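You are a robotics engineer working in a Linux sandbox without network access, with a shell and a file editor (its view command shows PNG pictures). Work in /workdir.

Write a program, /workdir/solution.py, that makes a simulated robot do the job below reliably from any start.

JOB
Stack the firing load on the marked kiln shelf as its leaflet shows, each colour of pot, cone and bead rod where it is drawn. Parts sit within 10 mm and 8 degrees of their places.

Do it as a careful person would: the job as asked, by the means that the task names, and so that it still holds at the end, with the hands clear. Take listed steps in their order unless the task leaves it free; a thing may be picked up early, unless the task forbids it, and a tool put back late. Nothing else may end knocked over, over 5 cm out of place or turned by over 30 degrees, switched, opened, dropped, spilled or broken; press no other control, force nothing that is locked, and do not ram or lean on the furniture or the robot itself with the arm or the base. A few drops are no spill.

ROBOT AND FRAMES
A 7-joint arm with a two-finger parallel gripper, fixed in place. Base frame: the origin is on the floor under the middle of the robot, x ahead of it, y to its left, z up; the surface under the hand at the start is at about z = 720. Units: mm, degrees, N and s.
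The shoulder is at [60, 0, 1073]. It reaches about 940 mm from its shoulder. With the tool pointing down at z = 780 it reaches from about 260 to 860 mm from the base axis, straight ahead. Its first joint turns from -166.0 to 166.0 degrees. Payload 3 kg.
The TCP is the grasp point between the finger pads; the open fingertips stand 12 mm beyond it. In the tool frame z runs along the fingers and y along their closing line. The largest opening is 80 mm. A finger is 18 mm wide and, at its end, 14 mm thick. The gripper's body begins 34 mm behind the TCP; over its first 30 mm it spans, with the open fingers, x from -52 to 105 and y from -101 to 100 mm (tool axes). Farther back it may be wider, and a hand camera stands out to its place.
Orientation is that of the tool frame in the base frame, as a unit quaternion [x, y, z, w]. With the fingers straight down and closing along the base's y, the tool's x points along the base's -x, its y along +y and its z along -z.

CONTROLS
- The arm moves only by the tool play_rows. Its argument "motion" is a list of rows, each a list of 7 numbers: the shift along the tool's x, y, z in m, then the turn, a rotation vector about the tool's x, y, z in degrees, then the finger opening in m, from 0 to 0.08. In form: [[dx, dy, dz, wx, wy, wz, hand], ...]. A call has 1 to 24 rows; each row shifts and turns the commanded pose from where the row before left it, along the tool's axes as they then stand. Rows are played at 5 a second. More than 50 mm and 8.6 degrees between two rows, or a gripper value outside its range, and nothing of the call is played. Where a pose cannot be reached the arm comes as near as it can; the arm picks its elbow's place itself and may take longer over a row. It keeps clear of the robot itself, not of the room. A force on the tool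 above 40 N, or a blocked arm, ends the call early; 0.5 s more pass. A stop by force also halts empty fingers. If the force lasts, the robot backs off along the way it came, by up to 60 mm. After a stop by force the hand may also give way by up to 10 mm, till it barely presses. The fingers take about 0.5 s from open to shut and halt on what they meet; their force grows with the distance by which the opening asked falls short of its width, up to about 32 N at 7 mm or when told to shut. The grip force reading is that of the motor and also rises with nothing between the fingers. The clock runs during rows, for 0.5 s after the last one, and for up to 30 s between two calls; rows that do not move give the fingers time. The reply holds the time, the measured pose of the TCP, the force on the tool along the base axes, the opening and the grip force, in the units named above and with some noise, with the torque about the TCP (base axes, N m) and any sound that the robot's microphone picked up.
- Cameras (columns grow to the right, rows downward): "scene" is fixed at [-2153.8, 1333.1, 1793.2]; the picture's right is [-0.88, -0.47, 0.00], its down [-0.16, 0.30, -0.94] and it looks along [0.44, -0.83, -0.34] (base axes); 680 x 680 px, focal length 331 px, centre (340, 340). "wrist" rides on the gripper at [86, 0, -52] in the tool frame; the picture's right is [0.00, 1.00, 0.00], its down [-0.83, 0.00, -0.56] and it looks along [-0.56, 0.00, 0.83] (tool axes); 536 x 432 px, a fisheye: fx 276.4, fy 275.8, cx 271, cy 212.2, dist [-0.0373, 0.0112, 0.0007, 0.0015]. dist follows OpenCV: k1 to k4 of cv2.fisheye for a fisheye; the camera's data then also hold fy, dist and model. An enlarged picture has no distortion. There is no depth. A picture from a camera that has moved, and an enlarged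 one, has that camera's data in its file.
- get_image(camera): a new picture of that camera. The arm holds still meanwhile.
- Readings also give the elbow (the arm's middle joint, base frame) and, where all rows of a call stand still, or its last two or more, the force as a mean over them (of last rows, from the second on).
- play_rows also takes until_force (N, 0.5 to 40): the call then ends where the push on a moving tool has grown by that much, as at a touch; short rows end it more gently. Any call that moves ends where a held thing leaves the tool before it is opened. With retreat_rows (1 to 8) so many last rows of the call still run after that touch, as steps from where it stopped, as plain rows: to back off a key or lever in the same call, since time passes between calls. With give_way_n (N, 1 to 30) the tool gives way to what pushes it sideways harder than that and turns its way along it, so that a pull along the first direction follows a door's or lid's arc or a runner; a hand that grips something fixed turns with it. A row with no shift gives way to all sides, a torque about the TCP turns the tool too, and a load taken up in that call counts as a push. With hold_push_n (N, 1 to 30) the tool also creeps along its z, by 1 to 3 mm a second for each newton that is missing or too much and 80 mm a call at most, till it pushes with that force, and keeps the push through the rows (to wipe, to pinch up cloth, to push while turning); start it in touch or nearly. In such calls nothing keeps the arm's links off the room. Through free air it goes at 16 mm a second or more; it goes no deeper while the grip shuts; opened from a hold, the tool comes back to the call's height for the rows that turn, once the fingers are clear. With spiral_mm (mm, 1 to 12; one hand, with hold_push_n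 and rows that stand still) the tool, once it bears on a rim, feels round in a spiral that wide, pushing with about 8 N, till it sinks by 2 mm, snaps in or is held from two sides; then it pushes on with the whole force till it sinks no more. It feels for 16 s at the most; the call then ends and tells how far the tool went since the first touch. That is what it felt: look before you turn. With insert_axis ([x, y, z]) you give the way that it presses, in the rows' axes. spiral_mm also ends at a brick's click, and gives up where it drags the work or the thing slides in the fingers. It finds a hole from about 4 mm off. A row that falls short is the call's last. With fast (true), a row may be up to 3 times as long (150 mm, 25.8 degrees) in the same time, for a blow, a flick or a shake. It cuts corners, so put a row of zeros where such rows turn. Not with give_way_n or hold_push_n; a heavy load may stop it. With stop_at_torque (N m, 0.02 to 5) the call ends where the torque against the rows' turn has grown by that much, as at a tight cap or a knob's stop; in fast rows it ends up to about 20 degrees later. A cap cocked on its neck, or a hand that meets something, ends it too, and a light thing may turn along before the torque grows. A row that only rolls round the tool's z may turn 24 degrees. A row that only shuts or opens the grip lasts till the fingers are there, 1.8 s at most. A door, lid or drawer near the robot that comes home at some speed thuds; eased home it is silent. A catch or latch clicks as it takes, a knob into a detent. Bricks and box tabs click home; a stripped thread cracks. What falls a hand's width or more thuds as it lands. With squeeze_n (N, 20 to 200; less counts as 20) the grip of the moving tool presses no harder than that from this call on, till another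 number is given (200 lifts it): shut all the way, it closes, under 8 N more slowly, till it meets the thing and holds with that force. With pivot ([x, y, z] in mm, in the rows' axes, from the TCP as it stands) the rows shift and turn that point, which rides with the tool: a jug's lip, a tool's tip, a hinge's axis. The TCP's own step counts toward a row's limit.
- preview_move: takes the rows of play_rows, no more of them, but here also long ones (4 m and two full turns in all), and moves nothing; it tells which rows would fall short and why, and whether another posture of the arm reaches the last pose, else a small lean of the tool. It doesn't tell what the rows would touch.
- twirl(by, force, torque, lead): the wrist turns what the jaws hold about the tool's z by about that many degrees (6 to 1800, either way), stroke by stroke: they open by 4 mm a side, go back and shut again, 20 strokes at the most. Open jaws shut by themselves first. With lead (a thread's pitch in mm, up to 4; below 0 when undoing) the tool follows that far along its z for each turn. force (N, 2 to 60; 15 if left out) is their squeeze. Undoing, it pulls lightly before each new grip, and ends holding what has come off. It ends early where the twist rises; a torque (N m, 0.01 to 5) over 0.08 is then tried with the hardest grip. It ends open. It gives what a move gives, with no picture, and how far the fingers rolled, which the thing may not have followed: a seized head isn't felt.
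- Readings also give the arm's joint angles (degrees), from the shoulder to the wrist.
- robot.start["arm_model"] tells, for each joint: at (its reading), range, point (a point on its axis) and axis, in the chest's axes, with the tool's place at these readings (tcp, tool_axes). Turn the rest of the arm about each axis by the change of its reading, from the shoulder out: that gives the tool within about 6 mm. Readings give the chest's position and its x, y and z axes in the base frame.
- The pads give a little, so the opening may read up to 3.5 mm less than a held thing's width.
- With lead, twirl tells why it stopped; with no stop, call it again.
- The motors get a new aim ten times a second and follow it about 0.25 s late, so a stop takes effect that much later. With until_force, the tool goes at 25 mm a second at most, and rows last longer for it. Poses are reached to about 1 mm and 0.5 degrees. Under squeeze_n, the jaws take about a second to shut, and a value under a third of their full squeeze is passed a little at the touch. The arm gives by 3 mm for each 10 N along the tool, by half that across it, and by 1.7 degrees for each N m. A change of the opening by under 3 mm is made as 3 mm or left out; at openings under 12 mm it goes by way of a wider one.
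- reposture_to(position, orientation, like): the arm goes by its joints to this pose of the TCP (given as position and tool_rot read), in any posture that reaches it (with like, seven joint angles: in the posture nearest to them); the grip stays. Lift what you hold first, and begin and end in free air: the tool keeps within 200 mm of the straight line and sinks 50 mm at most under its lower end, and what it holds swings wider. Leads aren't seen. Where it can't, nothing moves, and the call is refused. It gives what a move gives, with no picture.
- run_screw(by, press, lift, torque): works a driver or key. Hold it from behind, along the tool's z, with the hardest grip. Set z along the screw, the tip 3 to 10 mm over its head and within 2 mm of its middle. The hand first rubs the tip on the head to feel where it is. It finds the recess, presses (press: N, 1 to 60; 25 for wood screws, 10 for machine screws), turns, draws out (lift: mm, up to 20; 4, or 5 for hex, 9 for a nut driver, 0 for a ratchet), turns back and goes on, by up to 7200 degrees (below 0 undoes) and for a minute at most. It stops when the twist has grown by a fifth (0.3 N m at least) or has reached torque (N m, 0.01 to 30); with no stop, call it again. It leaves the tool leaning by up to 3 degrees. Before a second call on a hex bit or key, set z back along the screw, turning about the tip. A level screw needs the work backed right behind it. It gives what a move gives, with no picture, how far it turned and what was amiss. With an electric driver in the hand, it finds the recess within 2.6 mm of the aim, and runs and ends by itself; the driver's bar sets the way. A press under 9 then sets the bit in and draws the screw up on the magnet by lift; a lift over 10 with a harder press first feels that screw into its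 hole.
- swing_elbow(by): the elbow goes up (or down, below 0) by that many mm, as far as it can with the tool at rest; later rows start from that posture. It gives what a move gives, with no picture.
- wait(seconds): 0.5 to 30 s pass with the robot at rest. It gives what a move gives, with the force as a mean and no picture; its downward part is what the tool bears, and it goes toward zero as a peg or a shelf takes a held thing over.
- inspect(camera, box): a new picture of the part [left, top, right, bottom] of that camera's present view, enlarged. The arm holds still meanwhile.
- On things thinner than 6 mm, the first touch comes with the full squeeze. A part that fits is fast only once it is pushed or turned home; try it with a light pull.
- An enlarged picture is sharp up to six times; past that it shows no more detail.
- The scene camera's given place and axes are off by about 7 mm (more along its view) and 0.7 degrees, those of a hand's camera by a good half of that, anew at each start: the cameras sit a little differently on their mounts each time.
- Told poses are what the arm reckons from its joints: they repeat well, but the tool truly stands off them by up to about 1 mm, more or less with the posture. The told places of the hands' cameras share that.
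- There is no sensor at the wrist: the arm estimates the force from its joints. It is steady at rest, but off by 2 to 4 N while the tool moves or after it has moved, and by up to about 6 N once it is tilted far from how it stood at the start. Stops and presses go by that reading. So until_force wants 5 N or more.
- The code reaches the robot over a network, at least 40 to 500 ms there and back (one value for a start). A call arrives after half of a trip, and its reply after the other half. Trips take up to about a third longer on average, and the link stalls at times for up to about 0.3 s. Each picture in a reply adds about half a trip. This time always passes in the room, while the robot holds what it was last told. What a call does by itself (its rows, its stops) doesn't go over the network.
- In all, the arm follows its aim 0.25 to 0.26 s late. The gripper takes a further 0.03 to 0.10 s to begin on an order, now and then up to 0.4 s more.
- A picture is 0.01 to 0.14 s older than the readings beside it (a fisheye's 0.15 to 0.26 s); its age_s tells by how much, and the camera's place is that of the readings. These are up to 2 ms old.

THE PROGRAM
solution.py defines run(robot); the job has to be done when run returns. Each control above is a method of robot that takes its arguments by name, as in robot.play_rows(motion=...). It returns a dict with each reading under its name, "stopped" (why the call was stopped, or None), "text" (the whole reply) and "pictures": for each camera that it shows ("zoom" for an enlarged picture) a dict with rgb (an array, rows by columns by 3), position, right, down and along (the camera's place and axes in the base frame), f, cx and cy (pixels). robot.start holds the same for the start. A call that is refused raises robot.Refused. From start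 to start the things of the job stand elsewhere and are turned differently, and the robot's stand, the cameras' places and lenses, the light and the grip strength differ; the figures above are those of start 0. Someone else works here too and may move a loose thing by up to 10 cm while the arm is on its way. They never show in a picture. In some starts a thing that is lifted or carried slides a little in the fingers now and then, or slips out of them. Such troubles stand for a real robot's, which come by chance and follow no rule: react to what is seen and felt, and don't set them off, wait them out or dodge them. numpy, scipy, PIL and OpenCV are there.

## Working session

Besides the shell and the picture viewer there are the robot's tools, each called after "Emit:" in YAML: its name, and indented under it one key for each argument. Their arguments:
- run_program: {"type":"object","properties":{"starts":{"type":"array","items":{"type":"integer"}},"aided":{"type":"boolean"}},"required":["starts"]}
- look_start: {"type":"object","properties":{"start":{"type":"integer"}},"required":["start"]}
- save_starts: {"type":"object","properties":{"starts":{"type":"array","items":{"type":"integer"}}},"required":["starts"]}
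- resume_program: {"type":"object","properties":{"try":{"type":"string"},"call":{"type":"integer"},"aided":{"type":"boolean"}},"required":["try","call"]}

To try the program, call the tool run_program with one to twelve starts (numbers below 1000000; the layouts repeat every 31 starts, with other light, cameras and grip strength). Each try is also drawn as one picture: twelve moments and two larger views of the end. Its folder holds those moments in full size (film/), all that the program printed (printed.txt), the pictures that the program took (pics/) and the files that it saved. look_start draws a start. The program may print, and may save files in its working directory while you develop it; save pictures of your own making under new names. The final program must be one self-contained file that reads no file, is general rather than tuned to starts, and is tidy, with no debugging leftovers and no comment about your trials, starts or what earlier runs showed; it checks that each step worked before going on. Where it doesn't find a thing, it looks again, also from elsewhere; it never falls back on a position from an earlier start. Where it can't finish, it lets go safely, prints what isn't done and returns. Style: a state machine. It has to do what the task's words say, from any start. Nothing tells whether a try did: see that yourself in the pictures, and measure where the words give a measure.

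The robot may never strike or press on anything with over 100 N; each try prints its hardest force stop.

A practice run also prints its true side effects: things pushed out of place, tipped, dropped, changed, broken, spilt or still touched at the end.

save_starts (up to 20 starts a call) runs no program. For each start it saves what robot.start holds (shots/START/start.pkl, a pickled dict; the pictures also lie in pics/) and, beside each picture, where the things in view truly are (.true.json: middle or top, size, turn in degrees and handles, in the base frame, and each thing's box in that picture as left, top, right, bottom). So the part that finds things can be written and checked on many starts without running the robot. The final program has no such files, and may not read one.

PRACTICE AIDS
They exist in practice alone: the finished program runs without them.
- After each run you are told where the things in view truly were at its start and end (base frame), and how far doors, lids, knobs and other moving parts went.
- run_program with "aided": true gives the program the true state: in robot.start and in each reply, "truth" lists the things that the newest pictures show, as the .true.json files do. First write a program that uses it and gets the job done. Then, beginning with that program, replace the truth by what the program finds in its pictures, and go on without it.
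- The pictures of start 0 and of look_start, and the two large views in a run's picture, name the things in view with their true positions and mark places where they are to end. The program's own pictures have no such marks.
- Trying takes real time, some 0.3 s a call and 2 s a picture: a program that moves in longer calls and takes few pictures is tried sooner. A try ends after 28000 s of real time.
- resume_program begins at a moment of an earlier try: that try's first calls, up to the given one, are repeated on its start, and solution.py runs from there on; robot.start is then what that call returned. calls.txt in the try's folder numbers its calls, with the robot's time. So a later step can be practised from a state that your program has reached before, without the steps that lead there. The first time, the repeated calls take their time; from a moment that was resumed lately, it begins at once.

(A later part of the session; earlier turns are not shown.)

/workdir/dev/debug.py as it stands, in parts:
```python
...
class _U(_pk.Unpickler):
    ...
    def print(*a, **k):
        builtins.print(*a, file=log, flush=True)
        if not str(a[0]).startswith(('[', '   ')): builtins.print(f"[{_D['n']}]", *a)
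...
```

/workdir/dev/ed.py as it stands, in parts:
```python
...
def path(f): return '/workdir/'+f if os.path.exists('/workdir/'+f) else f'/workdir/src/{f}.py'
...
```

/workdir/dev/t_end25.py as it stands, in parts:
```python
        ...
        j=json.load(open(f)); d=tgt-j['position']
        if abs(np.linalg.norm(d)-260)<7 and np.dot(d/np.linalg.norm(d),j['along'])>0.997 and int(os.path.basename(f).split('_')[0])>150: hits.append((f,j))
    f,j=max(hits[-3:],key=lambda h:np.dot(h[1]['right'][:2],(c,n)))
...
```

View /workdir/dev/lower25.png

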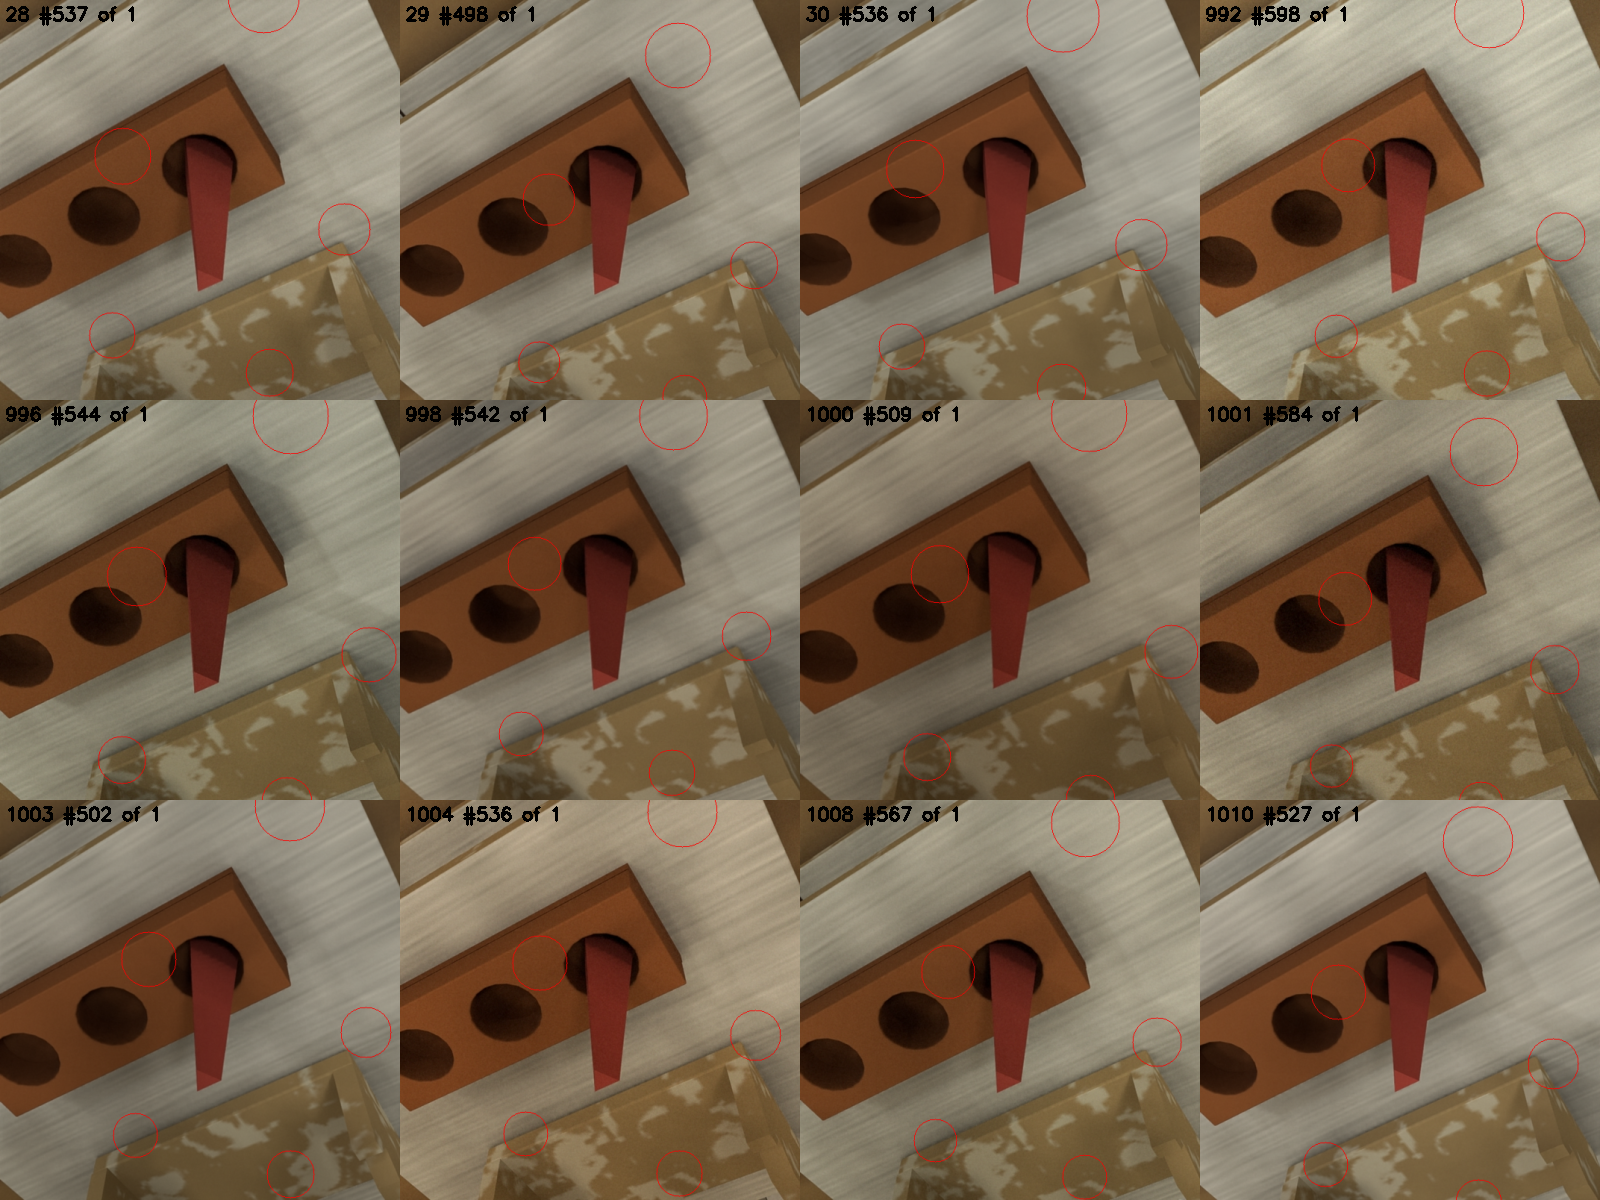

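View /workdir/dev/leaflet.png

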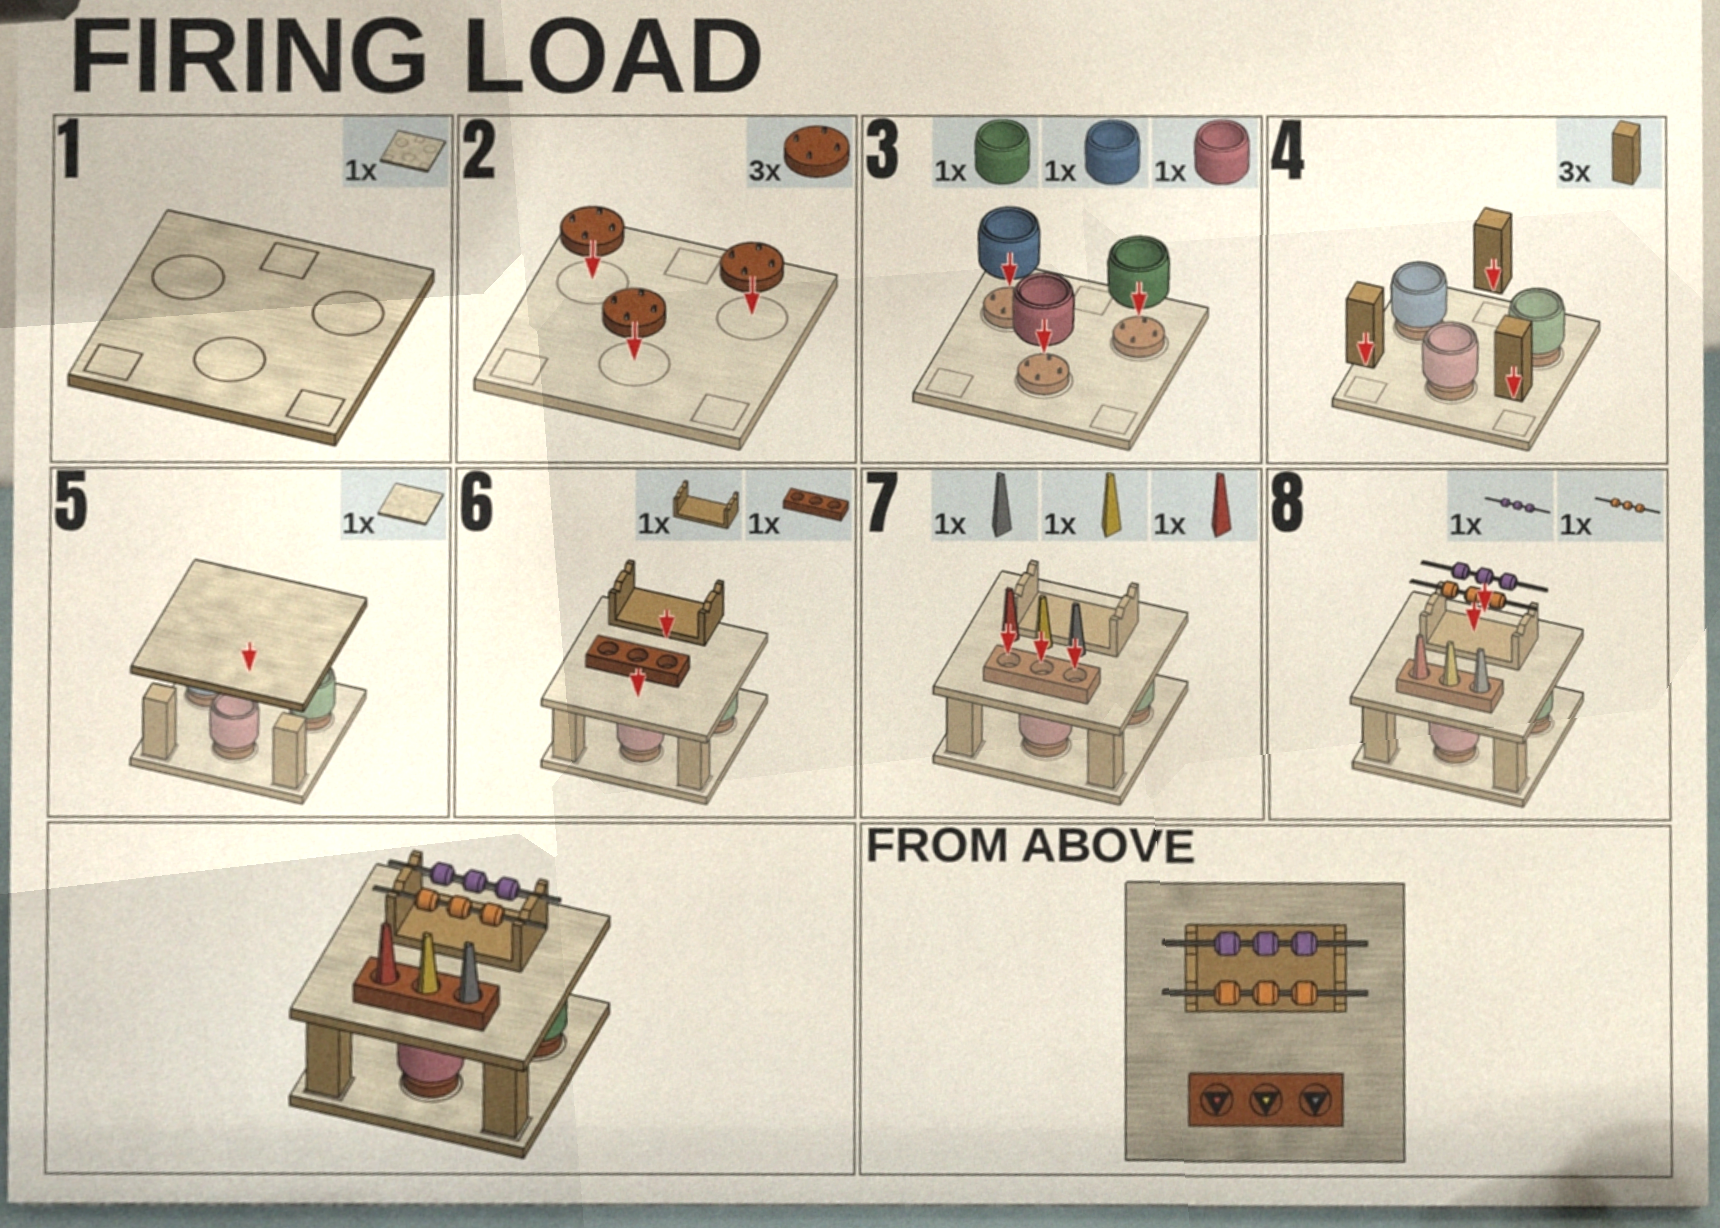

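```bash
cd /workdir/dev && export OMP_NUM_THREADS=1 && sed -i "s/if abs(np.linalg.norm(d)-260)<7 and np.dot(d\/np.linalg.norm(d),j\['along'\])>0.997 and/if abs(np.linalg.norm(d)-260)<9 and np.dot(d\/np.linalg.norm(d),j['along'])>0.95 and j['cx']\/j['f']>0.42 and/" t_end25.py && python3 t_end25.py >/dev/null && echo ok
```

```text
ok
```

View /workdir/dev/lower25.png

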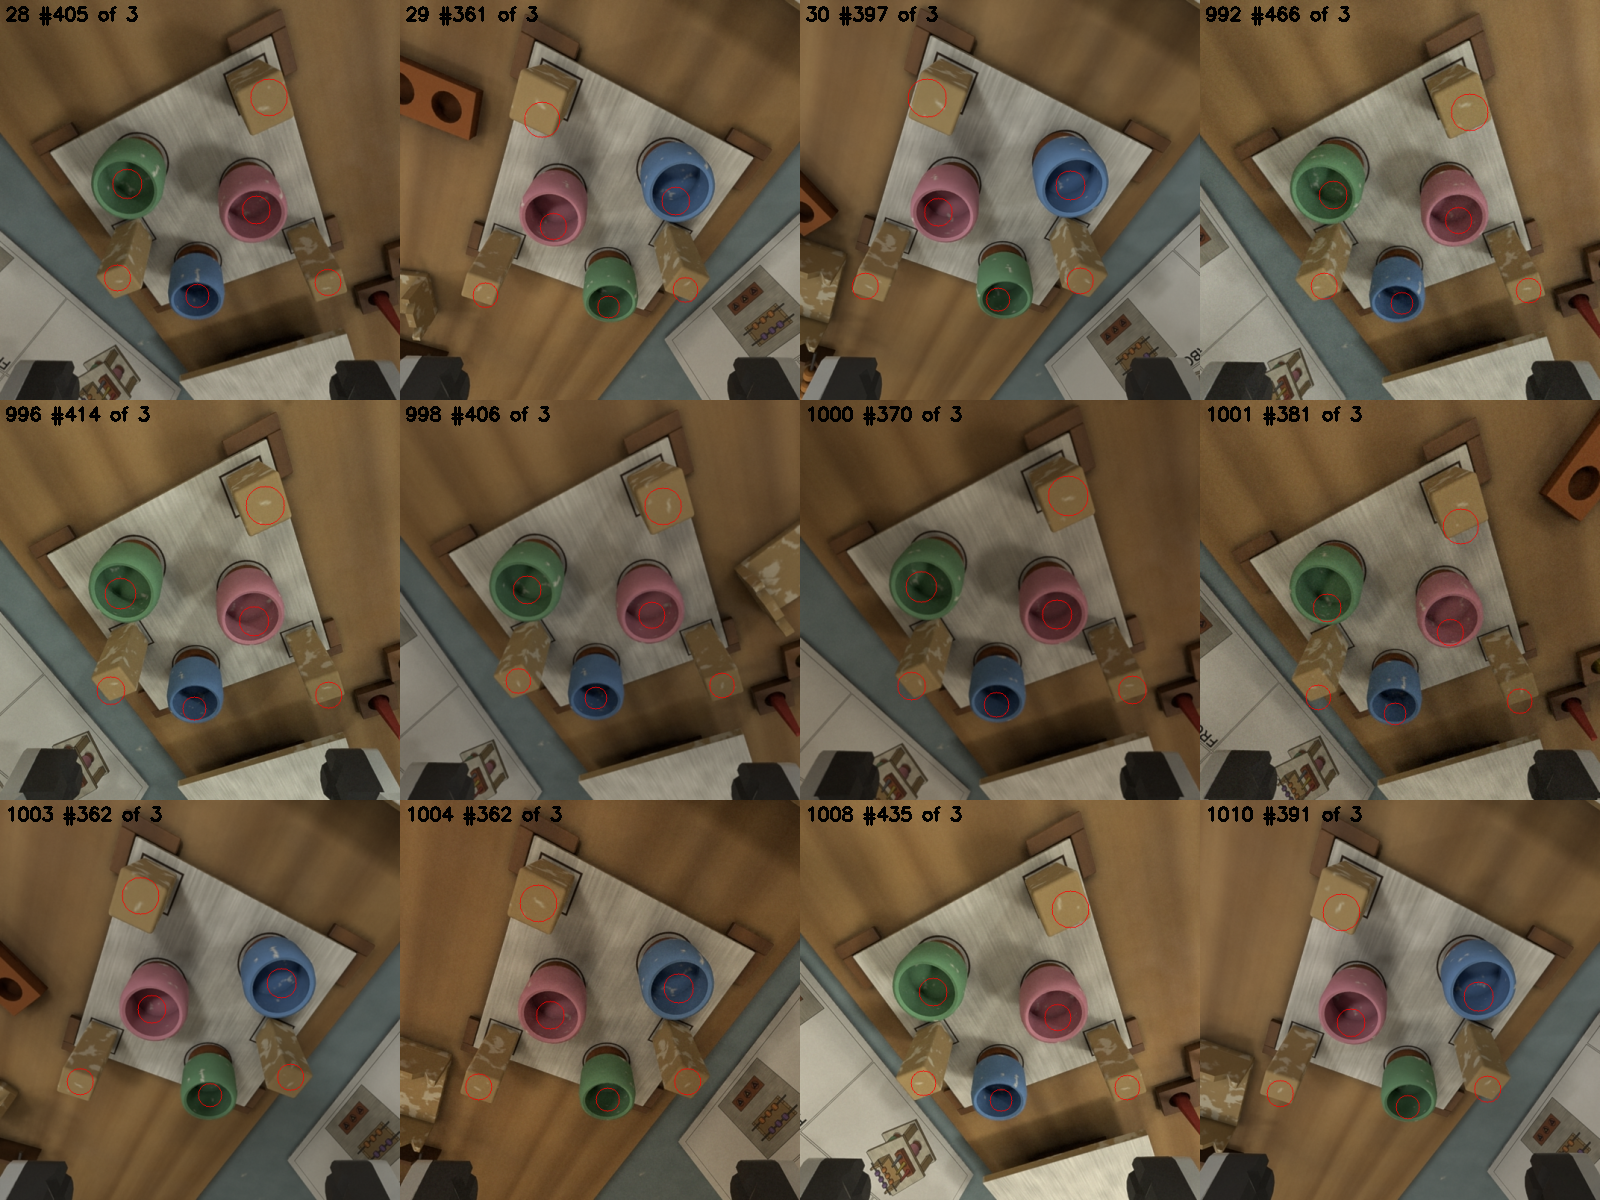

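```bash
cd /workdir/dev && export OMP_NUM_THREADS=1 && cat > t_ev25.py <<'E'
import numpy as np, cv2, glob, json, os
def pics(s): return sorted(glob.glob(f'/workdir/runs/025_start{s}/pics/*_[zw]*.json'),key=lambda f:int(os.path.basename(f).split('_')[0]))[1:]
def tile(f,n,t):
    im=cv2.resize(cv2.imread(f[:-5]+'.png'),(n,n),interpolation=cv2.INTER_AREA); return im
S=[28,29,30,992,996,998,1000,1001,1003,1004,1008,1010]; cols=[]
for s in S:
    P=pics(s); z=[i for i,f in enumerate(P) if 'zoom' in f]; first=next(i for i in range(z[0],len(P)) if 'wrist' in P[i])
    col=np.vstack([cv2.rotate(tile(f,130,''),cv2.ROTATE_180) for f in P[first-3:first]]); cv2.putText(col,str(s),(3,14),0,.5,(0,0,255),2); cols.append(col)
cv2.imwrite('leaf25.png',np.hstack(cols))
rows=[]
for s in S:
    P=pics(s); starts=[i for i in range(22,len(P)) if 'wrist' in P[i] and 'zoom' in P[i-1]]
    print(s,[os.path.basename(P[i]) for i in starts])
    for i in starts:
        nxt=next(k for k in range(i,len(P)) if 'zoom' in P[k])
        row=np.hstack([tile(f,200,'') for f in P[i-3:i]+P[nxt:nxt+3]]); cv2.putText(row,f'{s} before',(3,16),0,.55,(0,0,255),2); cv2.putText(row,'after',(603,16),0,.55,(0,0,255),2); rows.append(row)
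cv2.imwrite('ev25.png',np.vstack(rows))
E
python3 t_ev25.py
```

```text
28 []
29 []
30 ['148_wrist.json']
992 []
996 ['260_wrist.json']
998 []
1000 []
1001 ['443_wrist.json', '504_wrist.json']
1003 []
1004 ['454_wrist.json']
1008 []
1010 ['109_wrist.json']
```

View /workdir/dev/leaf25.png

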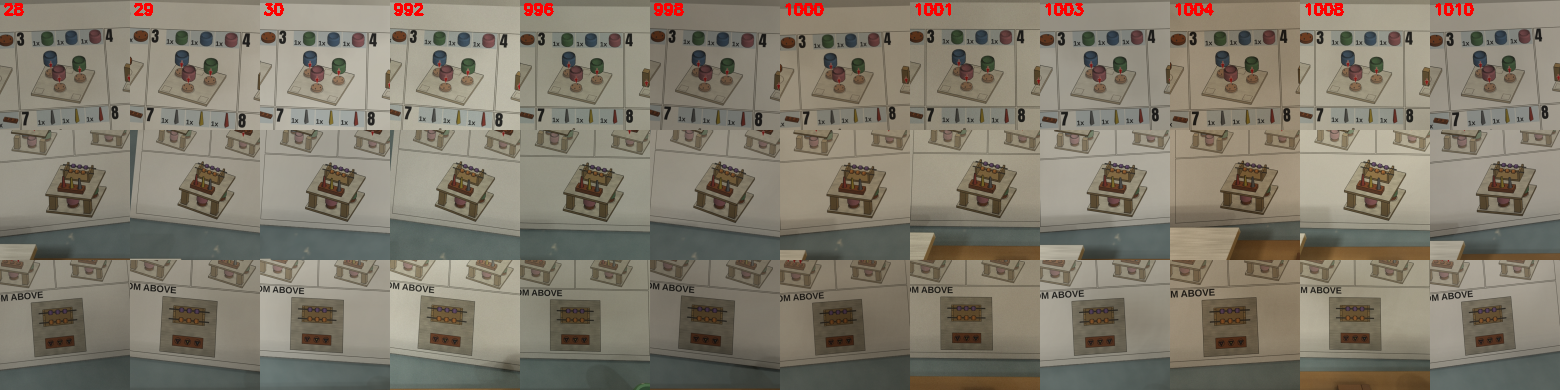

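View /workdir/dev/ev25.png

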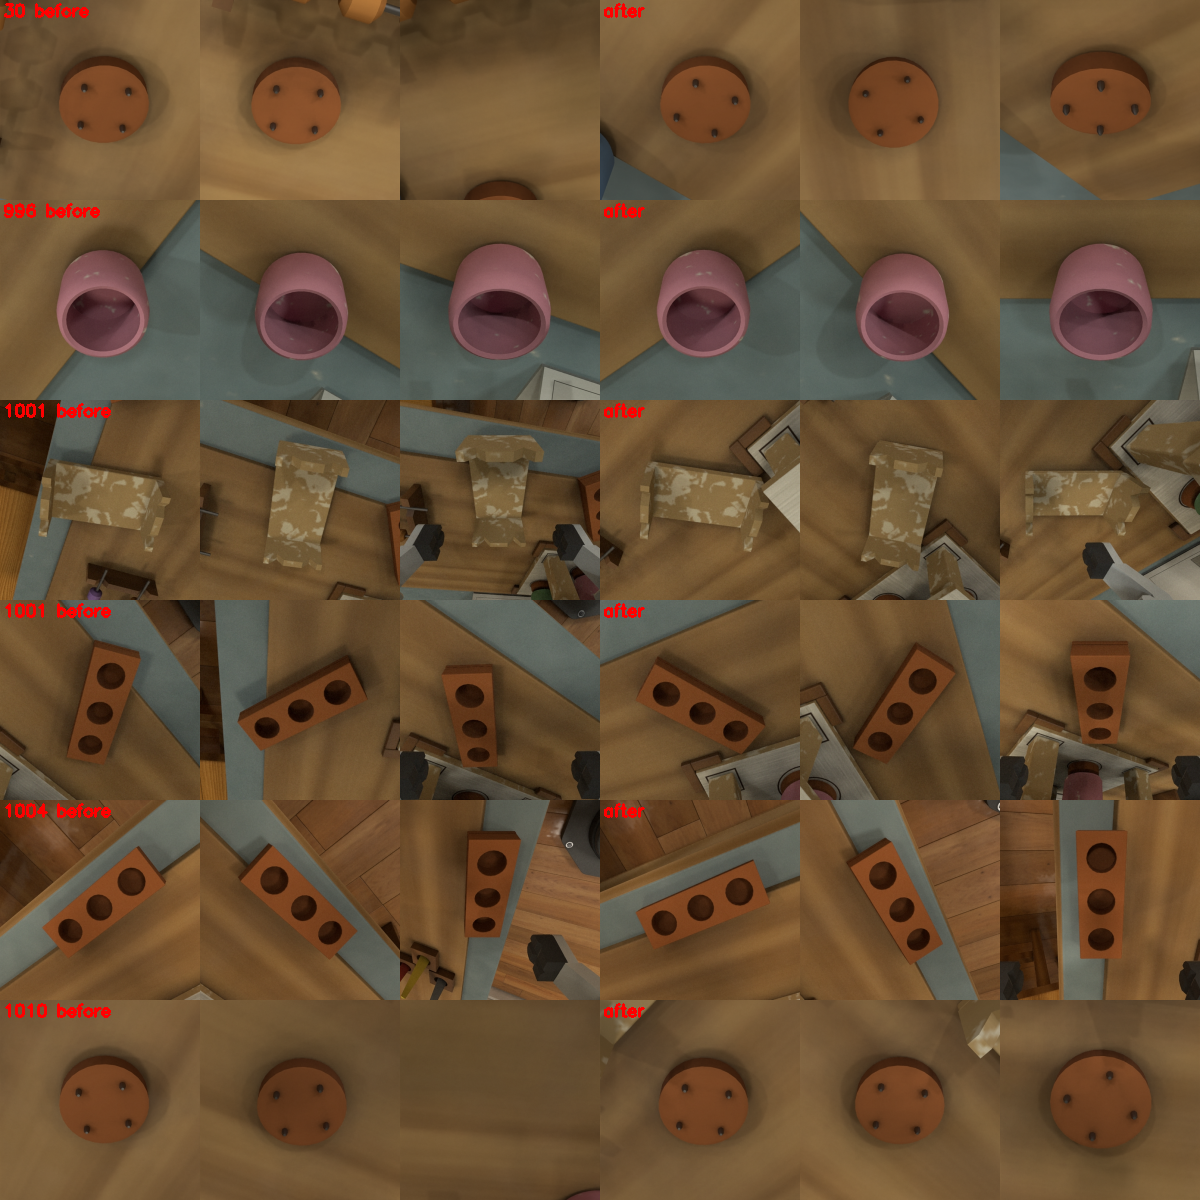

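```bash
cd /workdir/dev && python3 - <<'E'
import numpy as np, cv2, glob, os
P=sorted(glob.glob('/workdir/runs/025_start998/pics/*_[zw]*.json'),key=lambda f:int(os.path.basename(f).split('_')[0]))[1:]
S=[i for i in range(1,len(P)) if 'wrist' in P[i] and 'zoom' in P[i-1]]; print([(i,os.path.basename(P[i])) for i in S])
i=S[-1]; nxt=next(k for k in range(i,len(P)) if 'zoom' in P[k])
ims=[]
for f in P[i-6:i]+P[nxt:nxt+6]:
    im=cv2.resize(cv2.imread(f[:-5]+'.png'),(220,220),interpolation=cv2.INTER_AREA); cv2.putText(im,os.path.basename(f)[:-5],(3,16),0,.55,(0,0,255),2); ims.append(im)
cv2.imwrite('ev998.png',np.vstack([np.hstack(ims[:6]),np.hstack(ims[6:])]))
E
cd .. && cmp solution.py runs/025_start998/solution.py && echo "solution.py is the tested file"
```

```text
[(11, '042_wrist.json'), (20, '087_wrist.json')]
solution.py is the tested file
```

View /workdir/dev/ev998.png

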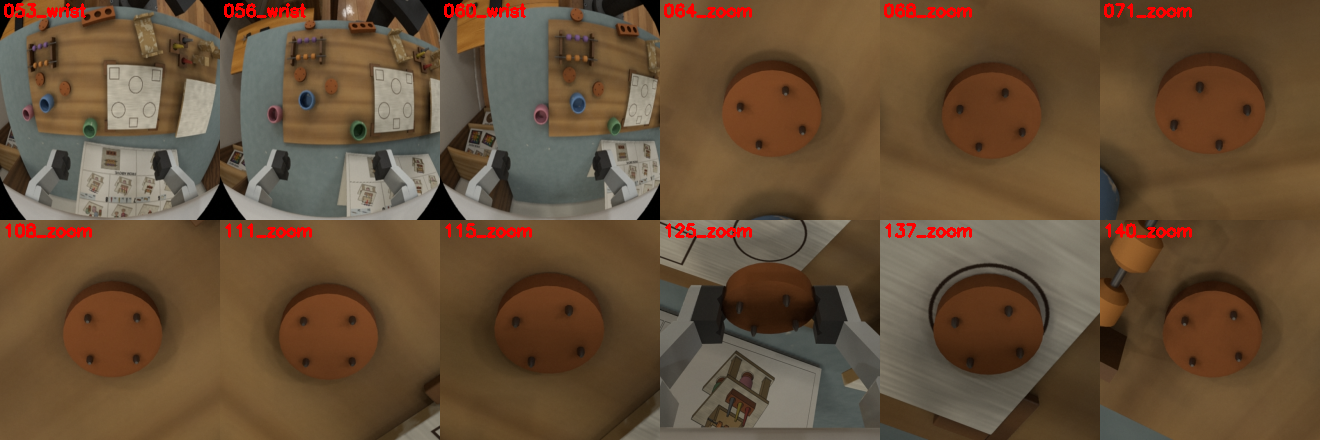

